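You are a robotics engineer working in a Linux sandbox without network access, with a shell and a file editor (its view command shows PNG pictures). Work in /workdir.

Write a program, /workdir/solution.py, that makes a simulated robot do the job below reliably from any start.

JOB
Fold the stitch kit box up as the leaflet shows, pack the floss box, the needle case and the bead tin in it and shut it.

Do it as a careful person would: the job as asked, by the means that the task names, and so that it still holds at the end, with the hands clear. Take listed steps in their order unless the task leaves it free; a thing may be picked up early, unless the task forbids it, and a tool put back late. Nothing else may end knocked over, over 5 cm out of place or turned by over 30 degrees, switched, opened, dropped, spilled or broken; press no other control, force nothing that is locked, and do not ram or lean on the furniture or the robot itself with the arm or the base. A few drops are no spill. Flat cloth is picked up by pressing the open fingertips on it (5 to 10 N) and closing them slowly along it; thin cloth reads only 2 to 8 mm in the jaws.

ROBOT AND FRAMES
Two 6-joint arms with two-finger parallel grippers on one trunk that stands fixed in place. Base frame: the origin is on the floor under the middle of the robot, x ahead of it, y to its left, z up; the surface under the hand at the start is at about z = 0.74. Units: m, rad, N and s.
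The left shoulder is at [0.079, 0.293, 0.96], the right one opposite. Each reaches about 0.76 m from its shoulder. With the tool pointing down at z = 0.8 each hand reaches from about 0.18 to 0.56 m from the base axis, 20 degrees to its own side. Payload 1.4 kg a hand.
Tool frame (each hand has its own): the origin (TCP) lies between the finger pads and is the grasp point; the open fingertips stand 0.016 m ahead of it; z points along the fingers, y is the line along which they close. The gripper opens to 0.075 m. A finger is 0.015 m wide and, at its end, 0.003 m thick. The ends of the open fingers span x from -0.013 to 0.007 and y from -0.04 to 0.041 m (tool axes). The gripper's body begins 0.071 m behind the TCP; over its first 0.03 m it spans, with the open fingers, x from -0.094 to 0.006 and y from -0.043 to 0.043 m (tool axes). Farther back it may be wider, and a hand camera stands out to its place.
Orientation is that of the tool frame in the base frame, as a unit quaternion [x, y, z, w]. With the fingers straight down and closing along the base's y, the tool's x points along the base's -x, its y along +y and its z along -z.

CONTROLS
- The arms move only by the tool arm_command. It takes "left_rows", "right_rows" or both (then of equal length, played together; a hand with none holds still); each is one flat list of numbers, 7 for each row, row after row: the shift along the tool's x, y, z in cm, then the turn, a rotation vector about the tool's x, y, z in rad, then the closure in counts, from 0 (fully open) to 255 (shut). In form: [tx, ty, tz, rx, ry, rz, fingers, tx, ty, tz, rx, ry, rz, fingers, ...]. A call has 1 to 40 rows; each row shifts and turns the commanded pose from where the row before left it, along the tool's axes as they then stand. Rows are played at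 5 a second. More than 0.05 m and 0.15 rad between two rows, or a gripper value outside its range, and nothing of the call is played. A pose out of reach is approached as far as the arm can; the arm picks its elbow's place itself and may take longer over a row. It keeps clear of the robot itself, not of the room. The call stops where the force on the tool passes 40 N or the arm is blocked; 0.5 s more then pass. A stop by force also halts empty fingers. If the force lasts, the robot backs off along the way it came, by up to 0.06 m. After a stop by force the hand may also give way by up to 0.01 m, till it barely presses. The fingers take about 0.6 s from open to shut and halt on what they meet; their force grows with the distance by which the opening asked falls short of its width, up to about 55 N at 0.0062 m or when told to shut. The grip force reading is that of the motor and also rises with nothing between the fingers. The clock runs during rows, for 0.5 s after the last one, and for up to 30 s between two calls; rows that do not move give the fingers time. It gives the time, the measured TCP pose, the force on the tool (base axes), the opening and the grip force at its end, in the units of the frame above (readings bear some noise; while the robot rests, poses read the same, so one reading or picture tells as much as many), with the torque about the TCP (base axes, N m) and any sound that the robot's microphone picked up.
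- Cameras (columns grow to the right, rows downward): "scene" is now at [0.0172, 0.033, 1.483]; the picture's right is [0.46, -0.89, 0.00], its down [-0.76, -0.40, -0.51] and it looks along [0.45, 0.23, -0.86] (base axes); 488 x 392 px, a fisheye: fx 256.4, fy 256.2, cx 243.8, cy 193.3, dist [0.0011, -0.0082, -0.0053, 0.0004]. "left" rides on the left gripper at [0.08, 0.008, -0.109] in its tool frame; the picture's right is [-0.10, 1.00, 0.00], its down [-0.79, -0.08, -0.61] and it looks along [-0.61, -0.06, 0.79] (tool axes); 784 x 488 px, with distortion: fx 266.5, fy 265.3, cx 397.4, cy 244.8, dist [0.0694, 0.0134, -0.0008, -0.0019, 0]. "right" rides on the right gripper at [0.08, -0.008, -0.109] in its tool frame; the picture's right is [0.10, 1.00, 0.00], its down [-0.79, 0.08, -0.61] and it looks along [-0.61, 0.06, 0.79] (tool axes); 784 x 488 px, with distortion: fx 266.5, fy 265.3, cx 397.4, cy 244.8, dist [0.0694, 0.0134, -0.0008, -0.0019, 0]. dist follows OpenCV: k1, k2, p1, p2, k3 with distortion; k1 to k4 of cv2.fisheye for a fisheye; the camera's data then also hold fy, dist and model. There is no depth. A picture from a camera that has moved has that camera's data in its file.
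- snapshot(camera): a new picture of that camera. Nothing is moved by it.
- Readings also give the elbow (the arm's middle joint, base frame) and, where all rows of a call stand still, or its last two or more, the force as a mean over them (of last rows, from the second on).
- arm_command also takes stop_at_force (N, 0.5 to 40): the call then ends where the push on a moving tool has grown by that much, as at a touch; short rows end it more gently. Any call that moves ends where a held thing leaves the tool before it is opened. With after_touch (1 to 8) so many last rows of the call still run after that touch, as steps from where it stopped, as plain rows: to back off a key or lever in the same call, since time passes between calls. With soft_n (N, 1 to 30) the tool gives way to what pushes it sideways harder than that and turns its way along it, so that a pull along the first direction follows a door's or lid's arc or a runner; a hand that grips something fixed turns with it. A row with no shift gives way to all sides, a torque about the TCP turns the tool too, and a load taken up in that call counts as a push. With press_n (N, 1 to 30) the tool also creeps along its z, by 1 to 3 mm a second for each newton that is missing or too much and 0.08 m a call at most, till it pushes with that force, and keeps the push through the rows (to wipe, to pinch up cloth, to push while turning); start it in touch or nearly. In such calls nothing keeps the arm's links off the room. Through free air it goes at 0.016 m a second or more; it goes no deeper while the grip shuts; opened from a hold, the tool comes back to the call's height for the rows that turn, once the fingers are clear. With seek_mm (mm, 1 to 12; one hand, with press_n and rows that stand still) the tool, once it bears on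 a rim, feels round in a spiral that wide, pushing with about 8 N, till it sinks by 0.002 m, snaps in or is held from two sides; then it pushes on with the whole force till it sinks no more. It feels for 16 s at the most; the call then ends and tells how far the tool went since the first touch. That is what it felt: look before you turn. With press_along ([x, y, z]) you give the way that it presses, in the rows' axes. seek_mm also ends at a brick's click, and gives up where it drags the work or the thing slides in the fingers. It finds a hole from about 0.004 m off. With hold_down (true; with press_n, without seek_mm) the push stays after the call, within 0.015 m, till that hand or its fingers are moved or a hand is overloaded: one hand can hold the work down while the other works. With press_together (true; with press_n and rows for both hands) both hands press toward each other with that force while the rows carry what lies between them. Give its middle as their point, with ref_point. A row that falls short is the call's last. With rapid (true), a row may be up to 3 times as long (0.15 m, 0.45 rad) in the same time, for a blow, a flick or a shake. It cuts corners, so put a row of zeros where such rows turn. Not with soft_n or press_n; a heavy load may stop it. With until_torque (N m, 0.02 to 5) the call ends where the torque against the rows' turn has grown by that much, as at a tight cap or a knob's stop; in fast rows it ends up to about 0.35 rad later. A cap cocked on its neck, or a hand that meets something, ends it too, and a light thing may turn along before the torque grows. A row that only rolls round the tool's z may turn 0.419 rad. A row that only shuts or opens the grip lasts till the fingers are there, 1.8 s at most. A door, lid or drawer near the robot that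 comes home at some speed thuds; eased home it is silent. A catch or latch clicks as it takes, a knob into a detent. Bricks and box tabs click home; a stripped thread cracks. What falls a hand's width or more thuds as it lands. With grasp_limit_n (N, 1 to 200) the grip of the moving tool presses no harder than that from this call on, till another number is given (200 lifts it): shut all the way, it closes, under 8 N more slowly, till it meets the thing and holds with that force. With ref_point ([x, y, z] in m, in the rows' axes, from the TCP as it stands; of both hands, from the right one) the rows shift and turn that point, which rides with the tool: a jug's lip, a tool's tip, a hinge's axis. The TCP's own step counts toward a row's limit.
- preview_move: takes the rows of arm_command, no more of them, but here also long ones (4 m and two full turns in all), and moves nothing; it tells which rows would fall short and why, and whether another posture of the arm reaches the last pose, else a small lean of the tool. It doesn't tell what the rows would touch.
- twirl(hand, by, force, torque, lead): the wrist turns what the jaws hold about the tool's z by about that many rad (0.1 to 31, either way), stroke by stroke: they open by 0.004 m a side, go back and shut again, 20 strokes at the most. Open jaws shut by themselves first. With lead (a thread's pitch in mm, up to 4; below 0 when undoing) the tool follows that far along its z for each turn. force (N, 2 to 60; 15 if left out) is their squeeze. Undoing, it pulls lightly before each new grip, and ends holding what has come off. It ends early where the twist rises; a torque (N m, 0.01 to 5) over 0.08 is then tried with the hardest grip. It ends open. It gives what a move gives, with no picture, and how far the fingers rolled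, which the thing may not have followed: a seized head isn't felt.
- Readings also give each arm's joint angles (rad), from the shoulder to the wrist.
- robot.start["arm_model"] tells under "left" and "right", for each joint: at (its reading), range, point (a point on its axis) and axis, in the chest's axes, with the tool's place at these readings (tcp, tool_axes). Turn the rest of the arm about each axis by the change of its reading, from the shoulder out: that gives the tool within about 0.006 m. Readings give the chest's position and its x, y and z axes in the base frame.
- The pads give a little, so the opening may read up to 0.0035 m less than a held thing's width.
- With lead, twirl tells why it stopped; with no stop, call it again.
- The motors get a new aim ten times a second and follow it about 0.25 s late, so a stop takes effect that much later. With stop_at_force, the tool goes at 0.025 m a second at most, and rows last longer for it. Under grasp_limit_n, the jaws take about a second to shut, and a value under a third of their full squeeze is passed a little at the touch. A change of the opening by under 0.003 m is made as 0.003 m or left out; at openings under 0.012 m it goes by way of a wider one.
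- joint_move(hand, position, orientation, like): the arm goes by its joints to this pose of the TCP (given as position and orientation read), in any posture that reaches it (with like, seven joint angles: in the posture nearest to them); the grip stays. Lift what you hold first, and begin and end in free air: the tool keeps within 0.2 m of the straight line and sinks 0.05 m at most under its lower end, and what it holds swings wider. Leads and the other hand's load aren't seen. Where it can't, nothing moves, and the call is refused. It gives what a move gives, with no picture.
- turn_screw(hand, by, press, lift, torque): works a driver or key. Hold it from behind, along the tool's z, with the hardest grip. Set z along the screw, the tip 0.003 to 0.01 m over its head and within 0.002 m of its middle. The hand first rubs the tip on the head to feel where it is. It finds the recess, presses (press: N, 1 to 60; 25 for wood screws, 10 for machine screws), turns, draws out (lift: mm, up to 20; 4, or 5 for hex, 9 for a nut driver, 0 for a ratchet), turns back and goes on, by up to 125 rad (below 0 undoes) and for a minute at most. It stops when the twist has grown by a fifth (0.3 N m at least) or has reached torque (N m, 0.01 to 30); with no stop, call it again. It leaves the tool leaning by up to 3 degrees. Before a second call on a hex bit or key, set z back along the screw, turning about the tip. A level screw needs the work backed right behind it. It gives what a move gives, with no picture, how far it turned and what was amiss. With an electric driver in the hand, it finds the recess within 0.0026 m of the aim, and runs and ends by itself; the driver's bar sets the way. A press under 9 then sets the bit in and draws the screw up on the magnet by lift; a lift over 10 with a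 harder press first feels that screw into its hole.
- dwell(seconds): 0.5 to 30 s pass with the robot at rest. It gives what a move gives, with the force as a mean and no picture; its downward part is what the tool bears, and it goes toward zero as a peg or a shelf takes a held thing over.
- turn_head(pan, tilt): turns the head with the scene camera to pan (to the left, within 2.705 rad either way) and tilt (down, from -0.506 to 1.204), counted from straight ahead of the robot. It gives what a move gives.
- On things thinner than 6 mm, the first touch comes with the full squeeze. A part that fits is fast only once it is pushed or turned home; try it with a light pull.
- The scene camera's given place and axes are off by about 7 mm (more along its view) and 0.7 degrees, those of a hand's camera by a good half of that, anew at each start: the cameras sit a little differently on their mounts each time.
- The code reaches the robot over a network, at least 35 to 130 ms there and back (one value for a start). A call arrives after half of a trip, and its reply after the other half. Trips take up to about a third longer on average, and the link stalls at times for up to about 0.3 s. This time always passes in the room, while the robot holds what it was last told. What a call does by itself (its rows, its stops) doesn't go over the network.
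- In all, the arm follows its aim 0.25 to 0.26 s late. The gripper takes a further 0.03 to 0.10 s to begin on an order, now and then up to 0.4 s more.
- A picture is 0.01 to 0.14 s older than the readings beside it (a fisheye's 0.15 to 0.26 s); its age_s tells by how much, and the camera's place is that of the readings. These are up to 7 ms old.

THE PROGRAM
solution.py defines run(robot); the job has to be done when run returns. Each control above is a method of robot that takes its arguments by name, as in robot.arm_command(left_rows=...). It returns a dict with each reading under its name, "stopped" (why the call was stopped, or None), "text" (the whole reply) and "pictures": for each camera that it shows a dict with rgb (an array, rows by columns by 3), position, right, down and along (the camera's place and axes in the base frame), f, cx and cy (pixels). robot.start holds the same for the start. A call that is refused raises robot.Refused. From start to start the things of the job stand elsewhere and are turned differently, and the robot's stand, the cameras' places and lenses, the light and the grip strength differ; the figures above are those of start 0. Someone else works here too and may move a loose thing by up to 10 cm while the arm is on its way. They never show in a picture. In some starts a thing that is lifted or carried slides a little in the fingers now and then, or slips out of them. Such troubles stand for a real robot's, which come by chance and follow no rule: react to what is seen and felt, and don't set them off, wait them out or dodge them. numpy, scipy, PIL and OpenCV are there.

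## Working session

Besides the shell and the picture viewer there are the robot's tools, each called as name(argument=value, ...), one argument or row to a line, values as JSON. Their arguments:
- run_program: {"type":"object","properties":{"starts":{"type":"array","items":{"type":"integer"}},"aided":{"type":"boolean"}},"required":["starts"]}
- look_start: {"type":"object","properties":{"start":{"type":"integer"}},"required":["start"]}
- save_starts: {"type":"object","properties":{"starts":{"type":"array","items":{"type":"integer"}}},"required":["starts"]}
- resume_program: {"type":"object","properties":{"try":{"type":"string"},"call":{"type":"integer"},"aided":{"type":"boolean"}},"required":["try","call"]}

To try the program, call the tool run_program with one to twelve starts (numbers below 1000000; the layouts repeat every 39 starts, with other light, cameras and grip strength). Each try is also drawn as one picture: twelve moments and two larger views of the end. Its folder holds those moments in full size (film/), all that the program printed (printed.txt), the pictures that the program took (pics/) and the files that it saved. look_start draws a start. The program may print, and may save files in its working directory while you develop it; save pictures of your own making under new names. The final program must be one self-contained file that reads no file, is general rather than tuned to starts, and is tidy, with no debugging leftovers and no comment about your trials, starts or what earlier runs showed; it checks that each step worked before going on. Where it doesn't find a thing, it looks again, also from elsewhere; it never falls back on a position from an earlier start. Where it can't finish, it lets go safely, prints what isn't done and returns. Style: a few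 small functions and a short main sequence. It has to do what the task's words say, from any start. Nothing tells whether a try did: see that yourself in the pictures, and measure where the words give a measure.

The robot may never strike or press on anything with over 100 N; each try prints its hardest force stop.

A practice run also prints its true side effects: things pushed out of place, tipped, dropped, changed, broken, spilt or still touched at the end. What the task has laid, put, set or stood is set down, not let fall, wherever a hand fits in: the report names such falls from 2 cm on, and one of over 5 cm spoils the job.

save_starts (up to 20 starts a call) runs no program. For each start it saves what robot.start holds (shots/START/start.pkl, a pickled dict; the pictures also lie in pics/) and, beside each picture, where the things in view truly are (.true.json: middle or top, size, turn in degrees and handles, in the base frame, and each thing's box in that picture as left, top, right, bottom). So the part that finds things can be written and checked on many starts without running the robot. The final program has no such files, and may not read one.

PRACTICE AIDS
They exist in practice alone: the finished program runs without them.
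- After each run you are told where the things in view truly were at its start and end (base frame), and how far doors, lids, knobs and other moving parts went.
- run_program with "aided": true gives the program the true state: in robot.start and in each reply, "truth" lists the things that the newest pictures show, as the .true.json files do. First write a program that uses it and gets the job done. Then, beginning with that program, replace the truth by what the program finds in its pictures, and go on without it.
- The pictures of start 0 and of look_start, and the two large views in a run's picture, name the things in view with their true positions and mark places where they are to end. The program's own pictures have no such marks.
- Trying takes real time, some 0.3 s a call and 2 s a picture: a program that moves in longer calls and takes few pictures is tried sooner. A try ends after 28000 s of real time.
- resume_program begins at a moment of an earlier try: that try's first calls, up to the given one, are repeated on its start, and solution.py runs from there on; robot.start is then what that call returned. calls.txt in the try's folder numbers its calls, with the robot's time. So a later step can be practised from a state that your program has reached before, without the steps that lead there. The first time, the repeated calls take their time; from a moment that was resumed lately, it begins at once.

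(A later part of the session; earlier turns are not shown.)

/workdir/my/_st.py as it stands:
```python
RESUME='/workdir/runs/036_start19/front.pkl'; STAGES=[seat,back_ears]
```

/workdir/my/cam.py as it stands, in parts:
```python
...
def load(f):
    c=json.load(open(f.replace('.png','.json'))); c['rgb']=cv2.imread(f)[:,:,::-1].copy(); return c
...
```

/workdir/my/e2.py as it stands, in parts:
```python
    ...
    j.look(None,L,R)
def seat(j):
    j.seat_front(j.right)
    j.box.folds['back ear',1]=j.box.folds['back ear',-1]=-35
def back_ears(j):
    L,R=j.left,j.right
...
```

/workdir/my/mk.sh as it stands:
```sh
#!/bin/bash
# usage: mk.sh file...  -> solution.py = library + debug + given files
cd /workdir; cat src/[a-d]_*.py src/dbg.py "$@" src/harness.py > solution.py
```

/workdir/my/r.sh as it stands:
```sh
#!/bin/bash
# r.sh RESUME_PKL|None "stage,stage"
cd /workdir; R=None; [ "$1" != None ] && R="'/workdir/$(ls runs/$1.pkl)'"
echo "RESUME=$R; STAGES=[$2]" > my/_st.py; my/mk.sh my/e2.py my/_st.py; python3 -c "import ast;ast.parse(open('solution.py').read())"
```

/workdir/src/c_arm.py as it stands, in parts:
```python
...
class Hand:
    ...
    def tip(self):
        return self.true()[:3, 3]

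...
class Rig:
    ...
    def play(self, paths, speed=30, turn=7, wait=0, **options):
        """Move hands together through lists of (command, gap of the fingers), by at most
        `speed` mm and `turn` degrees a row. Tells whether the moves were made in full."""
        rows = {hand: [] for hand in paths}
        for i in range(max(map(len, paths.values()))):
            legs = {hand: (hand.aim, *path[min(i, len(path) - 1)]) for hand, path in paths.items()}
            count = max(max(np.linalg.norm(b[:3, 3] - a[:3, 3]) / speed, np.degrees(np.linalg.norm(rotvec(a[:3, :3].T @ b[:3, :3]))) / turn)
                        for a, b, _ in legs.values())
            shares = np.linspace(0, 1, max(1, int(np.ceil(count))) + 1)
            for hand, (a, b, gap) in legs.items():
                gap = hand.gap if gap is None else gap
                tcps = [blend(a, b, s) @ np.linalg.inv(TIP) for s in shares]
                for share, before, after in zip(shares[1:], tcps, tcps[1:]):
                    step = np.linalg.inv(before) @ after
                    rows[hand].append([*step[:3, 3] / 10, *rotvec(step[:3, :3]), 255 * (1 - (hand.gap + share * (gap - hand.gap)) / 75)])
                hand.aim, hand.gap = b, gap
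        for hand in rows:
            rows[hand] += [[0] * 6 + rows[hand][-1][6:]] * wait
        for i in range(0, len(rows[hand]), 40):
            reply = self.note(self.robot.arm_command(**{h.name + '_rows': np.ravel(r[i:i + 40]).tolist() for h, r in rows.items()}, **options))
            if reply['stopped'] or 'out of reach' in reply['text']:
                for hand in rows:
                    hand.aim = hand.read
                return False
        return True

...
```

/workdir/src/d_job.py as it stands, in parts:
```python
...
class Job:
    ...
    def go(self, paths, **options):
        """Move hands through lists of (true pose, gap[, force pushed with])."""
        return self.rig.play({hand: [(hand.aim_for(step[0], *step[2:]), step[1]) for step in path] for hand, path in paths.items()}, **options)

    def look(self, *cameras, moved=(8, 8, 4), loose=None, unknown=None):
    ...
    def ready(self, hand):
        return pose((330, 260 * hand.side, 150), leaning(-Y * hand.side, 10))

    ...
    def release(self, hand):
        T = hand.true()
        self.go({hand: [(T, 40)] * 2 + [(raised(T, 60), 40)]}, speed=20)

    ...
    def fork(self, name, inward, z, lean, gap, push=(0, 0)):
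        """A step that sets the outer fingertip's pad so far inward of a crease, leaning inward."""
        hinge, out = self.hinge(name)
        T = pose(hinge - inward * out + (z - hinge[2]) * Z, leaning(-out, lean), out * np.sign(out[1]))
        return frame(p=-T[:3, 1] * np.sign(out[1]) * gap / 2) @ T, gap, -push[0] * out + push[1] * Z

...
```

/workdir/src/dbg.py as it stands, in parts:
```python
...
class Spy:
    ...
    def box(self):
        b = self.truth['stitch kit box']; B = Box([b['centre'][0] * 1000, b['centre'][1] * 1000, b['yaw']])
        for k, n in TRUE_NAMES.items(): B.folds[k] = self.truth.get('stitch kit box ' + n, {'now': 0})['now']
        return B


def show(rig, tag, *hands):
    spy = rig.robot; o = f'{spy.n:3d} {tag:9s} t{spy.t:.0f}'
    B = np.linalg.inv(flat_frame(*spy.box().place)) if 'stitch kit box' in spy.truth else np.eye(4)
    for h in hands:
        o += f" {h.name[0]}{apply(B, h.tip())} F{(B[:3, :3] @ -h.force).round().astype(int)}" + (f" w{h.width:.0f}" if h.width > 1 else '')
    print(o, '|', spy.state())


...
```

View /workdir/my/a.png

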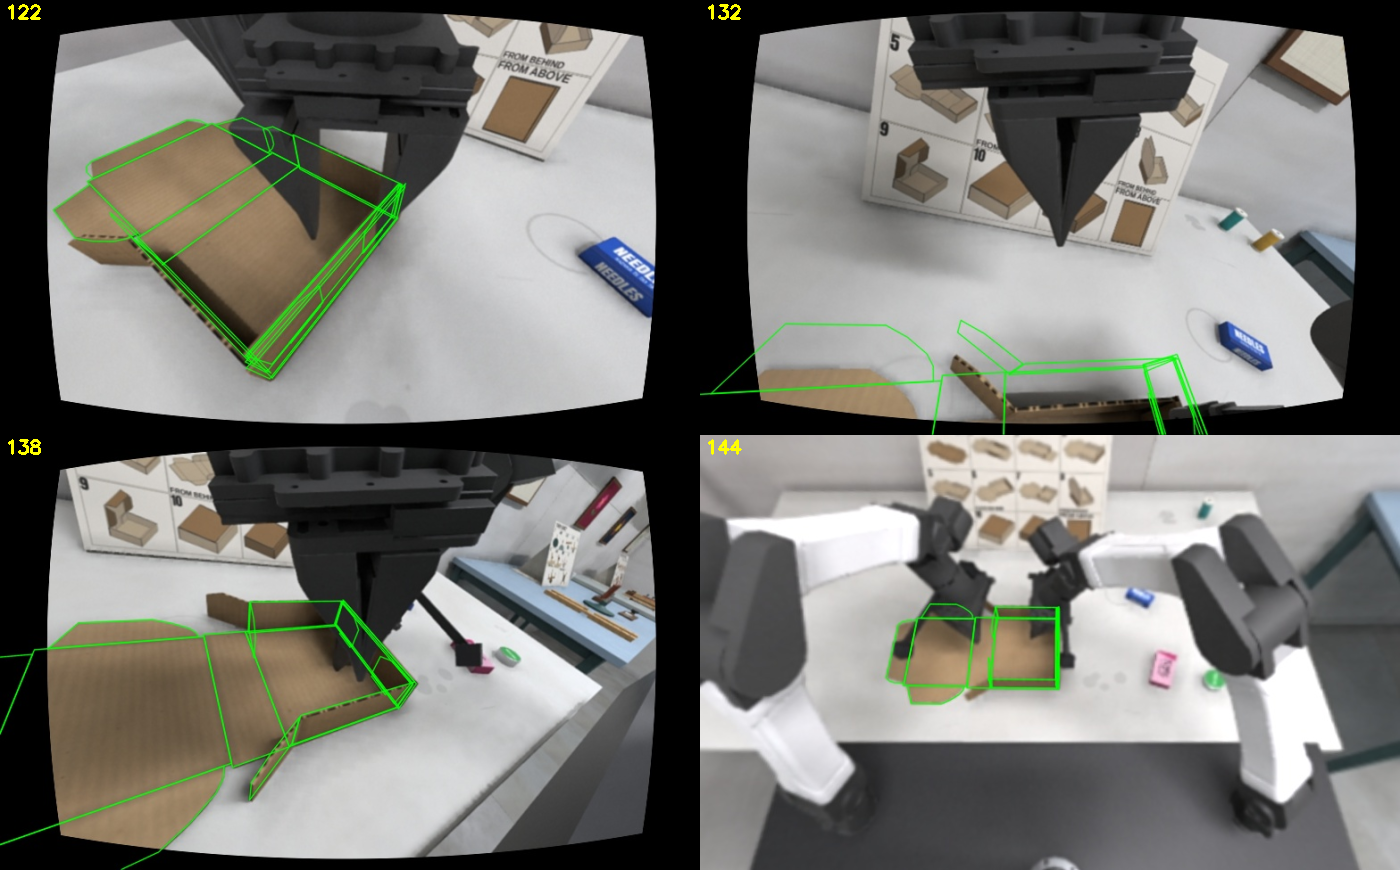

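```bash
cd /workdir; python3 - <<'E'
s=open('src/c_arm.py').read()
s=s.replace("""                for hand in rows:
                    hand.aim = hand.read
""","""                for hand in self.hands if reply['stopped'] else rows:
                    hand.aim = hand.read
""")
open('src/c_arm.py','w').write(s)
s=open('my/e2.py').read()
s=s.replace("def seat(j):\n","def seat(j):\n    j.left.aim=j.left.read; j.go({j.left:[(j.ready(j.left),0)]})\n    j.box.folds['back ear',1]=j.box.folds['back ear',-1]=-35\n")
open('my/e2.py','w').write(s)
E
my/r.sh '036_start19/front' seat,back_ears
```

```text
(no output)
```

resume_program(
  try="036_start19",
  call=120,
  aided=true,
)

```text
start 19: the program ran to its end; ended at 256 s after 27 calls; force stops 0; side effects: none; picture: runs/038_start19/film.png
truly, at the start (base frame, m): stitch kit box middle [0.433, 0.048, 0.741], turned -1.0 degrees; floss box middle [0.342, -0.232, 0.75], turned 161.0 degrees; stitch kit box inside top [0.433, 0.05, 0.743], turned -1.0 degrees; needle case middle [0.529, -0.203, 0.748], turned -123.0 degrees; bead tin middle [0.316, -0.334, 0.749], turned -19.0 degrees; stitch kit box left side middle [0.322, 0.049, 0.741], turned to 0.0 degrees (shut 90.0, open 0.0); stitch kit box left front ear middle [0.321, -0.049, 0.741], turned to -0.0 degrees (shut 90.0, open 0.0); stitch kit box left back ear middle [0.323, 0.144, 0.741], turned to 0.0 degrees (shut 90.0, open 0.0); stitch kit box front wall middle [0.432, -0.048, 0.741], turned to -0.0 degrees (shut 90.0, open 0.0); stitch kit box wall top middle [0.432, -0.075, 0.741], turned to -0.0 degrees (shut 90.0, open 0.0); stitch kit box back wall middle [0.434, 0.144, 0.741], turned to -0.0 degrees (shut 90.0, open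 0.0); stitch kit box inner wall middle [0.432, -0.102, 0.741], turned to 0.0 degrees (shut 90.0, open 0.0); stitch kit box left lid wing middle [0.334, 0.238, 0.741], turned to 0.0 degrees (shut 90.0, open 0.0); stitch kit box lid middle [0.435, 0.234, 0.741], turned to 0.0 degrees (shut 90.0, open 0.0); stitch kit box right side middle [0.544, 0.047, 0.741], turned to 0.0 degrees (shut 90.0, open 0.0); stitch kit box right front ear middle [0.543, -0.051, 0.741], turned to -0.0 degrees (shut 90.0, open 0.0)
truly, at the end (base frame, m): stitch kit box middle [0.388, 0.059, 0.741], turned -1.0 degrees; floss box middle [0.342, -0.232, 0.75], turned 161.0 degrees; stitch kit box inside top [0.388, 0.061, 0.743], turned -1.0 degrees; needle case middle [0.529, -0.203, 0.748], turned -123.0 degrees; bead tin middle [0.316, -0.334, 0.749], turned -19.0 degrees; stitch kit box wall top middle [0.387, -0.009, 0.791], turned to 70.0 degrees (shut 90.0, open 0.0); stitch kit box left back ear middle [0.33, 0.13, 0.765], turned to 85.6 degrees (shut 90.0, open 0.0); stitch kit box inner wall middle [0.387, -0.005, 0.768], turned to 106.5 degrees (shut 90.0, open 0.0); stitch kit box front wall middle [0.387, -0.012, 0.766], turned to 89.6 degrees (shut 90.0, open 0.0); stitch kit box left front ear middle [0.331, -0.008, 0.765], turned to 89.6 degrees (shut 90.0, open 0.0); stitch kit box left side middle [0.302, 0.06, 0.766], turned to 91.3 degrees (shut 90.0, open 0.0); stitch kit box back wall middle [0.389, 0.155, 0.742], turned to 0.1 degrees (shut 90.0, open 0.0); stitch kit box right side middle [0.475, 0.059, 0.766], turned to 89.4 degrees (shut 90.0, open 0.0); stitch kit box right back ear middle [0.449, 0.127, 0.766], turned to 90.4 degrees (shut 90.0, open 0.0);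 stitch kit box left lid wing middle [0.29, 0.25, 0.742], turned to 0.1 degrees (shut 90.0, open 0.0); stitch kit box lid middle [0.39, 0.246, 0.742], turned to 0.0 degrees (shut 90.0, open 0.0)
truly, parts that move: stitch kit box left side turns from 90 (shut) to 0 (open) degrees: 0 at the start, 0 to 91.8 on the way, 91.3 at the end; stitch kit box left front ear turns from 90 (shut) to 0 (open) degrees: -0 at the start, -0 to 89.6 on the way, 89.6 at the end; stitch kit box left back ear turns from 90 (shut) to 0 (open) degrees: 0 at the start, -33.5 to 150.4 on the way, 85.6 at the end; stitch kit box front wall turns from 90 (shut) to 0 (open) degrees: -0 at the start, -0 to 89.8 on the way, 89.6 at the end; stitch kit box wall top turns from 90 (shut) to 0 (open) degrees: -0 at the start, -0 to 70.5 on the way, 70 at the end; stitch kit box back wall turns from 90 (shut) to 0 (open) degrees: -0 at the start, -0 to 0.1 on the way, 0.1 at the end; stitch kit box inner wall turns from 90 (shut) to 0 (open) degrees: 0 at the start, 0 to 108.3 on the way, 106.5 at the end; stitch kit box left lid wing turns from 90 (shut) to 0 (open) degrees: 0 at the start, 0 to 0.1 on the way, 0.1 at the end
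```

```bash
cd /workdir; cat runs/038_start19/log.txt | sed 's/ [LR]FE[0-9]*?*//g'
```

```text
===== seat
123 look n109 place[387.8  59.5   0.1] r[-1.4 -1.3 -1.4  0.1 -1.5 -3.4] | box[388.  59.   1.] -1 t0 FW90 WT70 IW108 LS91 LBE-34 RS90 RBE-39?
124 touch     t213 r[  4.7 -67.5  55.3] F[ 1  2 -1] w31 | box[388.  59.   1.] -1 t0 FW90 WT70 IW108 LS91 LBE-34 RS90 RBE-39?
125 press8    t215 r[  2.9 -67.4  52.8] F[ 2  1 -8] w31 | box[388.  59.   1.] -1 t0 FW90 WT70 IW108 LS91 LBE-34 RS90 RBE-39?
126 press16   t217 r[  2.3 -67.3  52. ] F[  1   1 -17] w31 | box[388.  59.   1.] -1 t0 FW90 WT70 IW108 LS91 LBE-34 RS90 RBE-39?
127 press24   t219 r[  0.9 -68.1  50.4] F[  1   1 -26] w31 | box[388.  59.   1.] -1 t0 FW90 WT70 IW107 LS91 LBE-34 RS90 RBE-39?
128 off       t220 r[  2.7 -69.4  89.5] F[-8 -7  1] w31 | box[388.  59.   2.] -1 t0 FW90 WT70 IW108 LS91 LBE-34 RS90 RBE-39?
##### seat call 128 t220 None box[388.  59.   2.] -1 t0 FW90 WT70 IW108 LS91 LBE-34 RS90 RBE-39?
===== back_ears
133 look n83 place[380.6  60.7   1.2] l[ 7.2 -2.9  6.7 -0.3 -3.9  1.5] | box[388.  59.   1.] -1 t0 FW90 WT70 IW108 LS91 LBE-34 RS90 RBE-39
134 ear60     t234 l[43.2 91.9 27.4] F[-3  0  1] | box[388.  59.   1.] -1 t0 FW90 WT70 IW108 LS91 LBE-34 RS90 RBE67
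135 ear       t236 l[61.  40.8 34.5] F[ 4 -2 -1] | box[388.  59.   1.] -1 t0 FW90 WT70 IW108 LS91 LBE-34 RS90 RBE158
137 off       t241 l[45.3 94.9 75.5] F[0 0 1] | box[388.  59.   1.] -1 t0 FW90 WT70 IW107 LS91 LBE-34 RS89 RBE90
139 look n152 place[386.9  62.9  -0.8] l[-1.3 -4.2 -0.7 -2.3 -2.8 -0.2] | box[388.  59.   1.] -1 t0 FW90 WT70 IW107 LS91 LBE-34 RS89 RBE90
140 ear60     t247 l[-52.7  87.5  29.9] F[ 6 -4 -2] | box[388.  59.   1.] -1 t0 FW90 WT70 IW107 LS92 LBE74 RS89 RBE90
141 ear       t249 l[-63.2  41.8  30.8] F[ 0 -2  2] | box[388.  59.   1.] -1 t0 FW90 WT70 IW107 LS92 LBE150 RS89 RBE90
143 off       t254 l[-57.6  94.1  75.9] F[ 1 -1  3] | box[388.  59.   1.] -1 t0 FW90 WT70 IW107 LS91 LBE86 RS89 RBE90
147 look n623 place[387.6  57.6  -0.5] h[-0.2  1.2 -6.2  0.1 -0.   0.1] l[-0.7 -9.4 -0.7 -1.7 -3.1 -0.2] r[-2.  -0.7  0.5  0.8 -0.1 -3.6] | box[388.  59.   1.] -1 t0 FW90 WT70 IW106 LS91 LBE86 RS89 RBE90
##### back_ears call 147 t256 None box[388.  59.   1.] -1 t0 FW90 WT70 IW106 LS91 LBE86 RS89 RBE90
```

```bash
cd /workdir; cat >> my/e2.py <<'E'
def seat2(j):
    L,R=j.left,j.right
    j.go({L:[(j.ready(L),0)],R:[j.fork('front',-15,75,0,36)]}); j.look(R)
    j.go({R:[j.fork('front',-15,26,0,36)]})
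    j.go({R:[j.fork('front',3.5,26,0,0)]},speed=30,wait=6,grasp_limit_n=10); show(j.rig,'grip',R); print(j.rig.robot.last['text'])
    for f in (8,16,24,30):
        j.go({R:[j.fork('front',3.5,20,0,0,(0,-f))]},speed=5,wait=1); show(j.rig,f'down{f}',R)
    j.go({R:[j.fork('front',3.5,R.tip()[2],0,0)]},speed=10)
    j.release(R); show(j.rig,'rel',R); j.look(None,R)
E
my/r.sh '038_start19/back_ears' seat2
```

```text
(no output)
```

resume_program(
  try="038_start19",
  call=147,
  aided=true,
)

```text
start 19: the program ran to its end; ended at 278 s after 12 calls; force stops 1, the hardest at 40 N; side effects: none; picture: runs/039_start19/film.png
truly, at the start (base frame, m): stitch kit box middle [0.433, 0.048, 0.741], turned -1.0 degrees; floss box middle [0.342, -0.232, 0.75], turned 161.0 degrees; stitch kit box inside top [0.433, 0.05, 0.743], turned -1.0 degrees; needle case middle [0.529, -0.203, 0.748], turned -123.0 degrees; bead tin middle [0.316, -0.334, 0.749], turned -19.0 degrees; stitch kit box left side middle [0.322, 0.049, 0.741], turned to 0.0 degrees (shut 90.0, open 0.0); stitch kit box left front ear middle [0.321, -0.049, 0.741], turned to -0.0 degrees (shut 90.0, open 0.0); stitch kit box left back ear middle [0.323, 0.144, 0.741], turned to 0.0 degrees (shut 90.0, open 0.0); stitch kit box front wall middle [0.432, -0.048, 0.741], turned to -0.0 degrees (shut 90.0, open 0.0); stitch kit box wall top middle [0.432, -0.075, 0.741], turned to -0.0 degrees (shut 90.0, open 0.0); stitch kit box back wall middle [0.434, 0.144, 0.741], turned to -0.0 degrees (shut 90.0, open 0.0); stitch kit box inner wall middle [0.432, -0.102, 0.741], turned to 0.0 degrees (shut 90.0, open 0.0); stitch kit box left lid wing middle [0.334, 0.238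, 0.741], turned to 0.0 degrees (shut 90.0, open 0.0); stitch kit box lid middle [0.435, 0.234, 0.741], turned to 0.0 degrees (shut 90.0, open 0.0); stitch kit box right side middle [0.544, 0.047, 0.741], turned to 0.0 degrees (shut 90.0, open 0.0); stitch kit box right front ear middle [0.543, -0.051, 0.741], turned to -0.0 degrees (shut 90.0, open 0.0)
truly, at the end (base frame, m): stitch kit box middle [0.389, 0.061, 0.741], turned -1.0 degrees; floss box middle [0.342, -0.232, 0.75], turned 161.0 degrees; stitch kit box inside top [0.389, 0.063, 0.743], turned -1.0 degrees; needle case middle [0.529, -0.203, 0.748], turned -123.0 degrees; bead tin middle [0.316, -0.334, 0.749], turned -19.0 degrees; stitch kit box wall top middle [0.388, -0.008, 0.79], turned to 76.6 degrees (shut 90.0, open 0.0); stitch kit box inner wall middle [0.388, -0.004, 0.767], turned to 102.3 degrees (shut 90.0, open 0.0); stitch kit box front wall middle [0.388, -0.011, 0.766], turned to 89.6 degrees (shut 90.0, open 0.0); stitch kit box left front ear middle [0.331, -0.007, 0.765], turned to 89.6 degrees (shut 90.0, open 0.0); stitch kit box left side middle [0.303, 0.062, 0.766], turned to 91.3 degrees (shut 90.0, open 0.0); stitch kit box right side middle [0.476, 0.06, 0.766], turned to 89.2 degrees (shut 90.0, open 0.0); stitch kit box right back ear middle [0.449, 0.129, 0.766], turned to 89.7 degrees (shut 90.0, open 0.0); stitch kit box left back ear middle [0.33, 0.132, 0.765], turned to 84.9 degrees (shut 90.0, open 0.0); stitch kit box left lid wing middle [0.291, 0.251, 0.742], turned to 0.1 degrees (shut 90.0, open 0.0); stitch kit box lid middle [0.391, 0.247, 0.742], turned to 0.1 degrees (shut 90.0, open 0.0); stitch kit box back wall middle [0.39, 0.157, 0.742], turned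 to 0.0 degrees (shut 90.0, open 0.0)
truly, parts that move: stitch kit box left side turns from 90 (shut) to 0 (open) degrees: 0 at the start, 0 to 91.8 on the way, 91.3 at the end; stitch kit box left front ear turns from 90 (shut) to 0 (open) degrees: -0 at the start, -0 to 89.6 on the way, 89.6 at the end; stitch kit box left back ear turns from 90 (shut) to 0 (open) degrees: 0 at the start, -33.5 to 150.4 on the way, 84.9 at the end; stitch kit box front wall turns from 90 (shut) to 0 (open) degrees: -0 at the start, -0 to 89.8 on the way, 89.6 at the end; stitch kit box wall top turns from 90 (shut) to 0 (open) degrees: -0 at the start, -0 to 76.6 on the way, 76.6 at the end; stitch kit box back wall turns from 90 (shut) to 0 (open) degrees: -0 at the start, -0 to 0.1 on the way, 0 at the end; stitch kit box inner wall turns from 90 (shut) to 0 (open) degrees: 0 at the start, 0 to 108.7 on the way, 102.3 at the end; stitch kit box left lid wing turns from 90 (shut) to 0 (open) degrees: 0 at the start, 0 to 0.1 on the way, 0.1 at the end
```

```bash
cd /workdir; cat runs/039_start19/log.txt | sed 's/ [LR][FB]E[0-9]*?*//g' | cut -c1-200 | grep -v '^truth'
```

```text
===== seat2
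149 look n187 place[387.1  56.8   0.2] r[-0.9  0.3 -2.7  0.3 -1.8 -3.4] | box[388.  59.   1.] -1 t0 FW90 WT70 IW106 LS91 RS89
151 grip      t263 r[  0.1 -71.5  27.7] F[-2 -1 -1] w10 | box[388.  61.   1.] 0 t0 FW90 WT70 IW109 LS91 RS89
time_s: 263.0
left_position: [0.332, 0.2697, 0.9025]
left_orientation: [-0.001, 0.997, -0.075, -0.028]
left_ft_force: [0.6, 0.2, -1.6]
left_mean force: [-0.07, -0.32, -0.98]
left_wrist_torque: [0.03, -0.07, 0.0]
left_grip_width: 0.0
left_gripper_force: 39.9
left_joint angles: [0.017, 0.265, 0.0, 1.855, 1.075, 1.419, 0.014]
left_elbow: [0.149, 0.298, 1.2152]
right_position: [0.3895, -0.0107, 0.7864]
right_orientation: [-0.03, 0.999, -0.002, -0.016]
right_ft_force: [1.8, 1.4, 0.9]
right_mean force: [1.92, 1.76, 0.36]
right_wrist_torque: [0.02, 0.01, -0.01]
right_grip_width: 0.0097
right_gripper_force: 9.7
right_joint angles: [0.658, 0.991, 0.0, 1.14, 1.038, 1.555, 0.599]
right_elbow: [0.2508, -0.1531, 1.1042]
right joints allow a turn about the tool's z of: [1.396, -2.793]
chest position: [-0.0002, -0.0001, 0.96]
chest axes: [[1.0, 0.0, 0.0], [0.0, 1.0, 0.0], [0.0, 0.0, 1.0]]
head pan, tilt: [0.0, 1.101]
152 down8     t265 r[ -0.1 -71.8  26.2] F[ -3  -2 -11] w10 | box[388.  61.   1.] 0 t0 FW90 WT70 IW109 LS91 RS89
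153 down16    t267 r[  0.  -72.3  22.3] F[  0   0 -16] w10 | box[388.  61.   1.] 0 t0 FW90 WT70 IW109 LS91 RS89
   >>154 stopped in row 7 (right hand): the force on the tool passed its limit at 40 N (the readings are from after the stop); the commanded pose is now the measured one
154 down24    t269 r[  1.7 -71.3   2.8] F[-2  0  0] w9 | box[389.  60.   2.] -1 t0 FW90 WT76 IW104 LS91 RS89
155 down30    t274 r[  1.8 -73.2  -0.3] F[  1   0 -27] w9 | box[389.  60.   1.] -1 t0 FW90 WT76 IW104 LS91 RS89
157 rel       t278 r[ -0.4 -74.6  55.3] F[4 4 1] w40 | box[389.  61.   1.] -1 t0 FW90 WT77 IW102 LS91 RS89
159 look n600 place[388.3  56.6  -0.7] h[-0.2  1.2 -6.2  0.1 -0.   0.1] r[-1.6 -1.8 -3.8  0.2 -2.3 -4.2] | box[389.  61.   1.] -1 t0 FW90 WT77 IW102 LS91 RS89
##### seat2 call 159 t278 None box[389.  61.   1.] -1 t0 FW90 WT77 IW102 LS91 RS89
```

```bash
cd /workdir; python3 - <<'E'
import pickle,glob,cv2
d=pickle.load(open('runs/039_start19/seat2.pkl','rb'))
for n in('stitch kit box','stitch kit box inner wall','stitch kit box wall top','stitch kit box lid flap','stitch kit box inside'): print(d['truth'].get(n))
E
ls runs/039_start19/pics runs/038_start19/pics; python3 - <<'E'
import cv2,glob,numpy as np
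a=cv2.imread(sorted(glob.glob('/workdir/runs/039_start19/pics/*right.png'))[-1]); b=cv2.imread(sorted(glob.glob('/workdir/runs/038_start19/pics/*right.png'))[-1])
ims=[cv2.resize(cv2.rotate(i,cv2.ROTATE_180)[200:488,220:600],None,fx=2,fy=2,interpolation=cv2.INTER_CUBIC) for i in(b,a)]
cv2.imwrite('/workdir/my/a.png',np.clip((np.hstack(ims)/255.)**0.7*255,0,255).astype(np.uint8))
E
```

```text
{'name': 'stitch kit box', 'centre': [0.389, 0.061, 0.741], 'size': [0.173, 0.143, 0.003], 'yaw': -1.0, 'tilt': 0, 'foot_top_z': [0.74, 0.743]}
{'name': 'stitch kit box inner wall', 'centre': [0.388, -0.004, 0.767], 'handles': [[0.388, -0.003, 0.752]], 'moves': 'turns', 'axis': [-1.0, 0.01, 0.0], 'pivot': [0.388, -0.004, 0.791], 'now': 102.3, 'shut_open': [90.0, 0.0]}
{'name': 'stitch kit box wall top', 'centre': [0.388, -0.008, 0.79], 'moves': 'turns', 'axis': [-1.0, 0.01, 0.0], 'pivot': [0.388, -0.011, 0.79], 'now': 76.6, 'shut_open': [90.0, 0.0]}
{'name': 'stitch kit box lid flap', 'centre': [0.391, 0.332, 0.742], 'handles': [[0.391, 0.344, 0.742]], 'moves': 'turns', 'axis': [1.0, -0.01, 0.0], 'pivot': [0.391, 0.312, 0.742], 'now': -0.5, 'shut_open': [90.0, 0.0]}
{'name': 'stitch kit box inside', 'top': [0.389, 0.063, 0.743], 'size': [0.146, 0.106], 'yaw': -1.0}
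runs/038_start19/pics:
149_right.json
149_right.png
152_right.json
152_right.png
163_left.json
163_left.png
170_left.json
170_left.png
177_scene.json
177_scene.png
178_left.json
178_left.png
179_right.json
179_right.png

runs/039_start19/pics:
180_right.json
180_right.png
182_right.json
182_right.png
193_scene.json
193_scene.png
194_right.json
194_right.png
```

View /workdir/my/a.png

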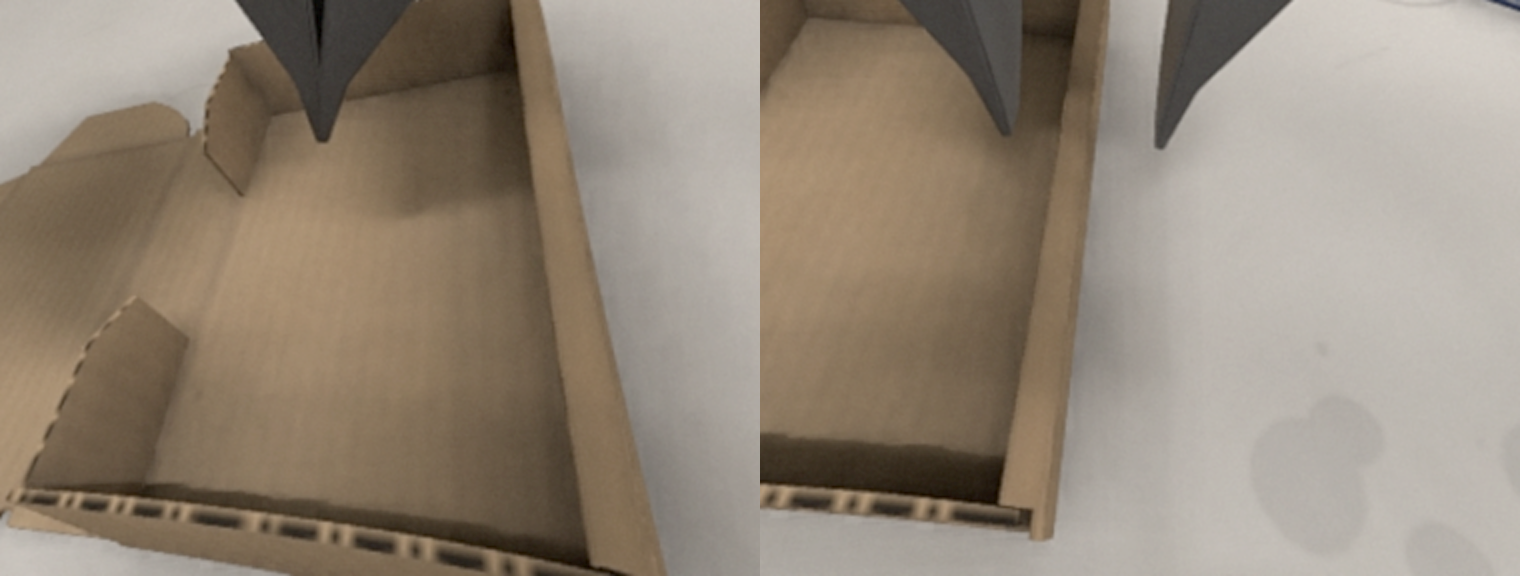

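```bash
cd /workdir; ls; ls runs | tail -5; wc -l src/*.py my/*.py; cat my/r.sh
```

```text
my
pics
runs
shots
solution.py
src
start0
035_start19
036_start19
037_start19
038_start19
039_start19
   96 src/a_geom.py
  210 src/b_vis.py
  163 src/c_arm.py
  247 src/d_job.py
   67 src/dbg.py
   27 src/harness.py
    1 my/_st.py
   25 my/cam.py
   16 my/e1.py
   64 my/e2.py
    9 my/fits.py
   17 my/geo.py
   26 my/kin.py
   16 my/lay.py
   15 my/lib0.py
   71 my/lib1.py
   10 my/load.py
   20 my/sheet.py
   11 my/t1.py
   46 my/t2.py
   14 my/t3.py
   11 my/t4.py
   12 my/t5.py
   12 my/t6.py
   24 my/t7.py
   11 my/t8.py
    5 my/t9.py
   17 my/tab.py
 1263 total
#!/bin/bash
# r.sh RESUME_PKL|None "stage,stage"
cd /workdir; R=None; [ "$1" != None ] && R="'/workdir/$(ls runs/$1.pkl)'"
echo "RESUME=$R; STAGES=[$2]" > my/_st.py; my/mk.sh my/e2.py my/_st.py; python3 -c "import ast;ast.parse(open('solution.py').read())"
```

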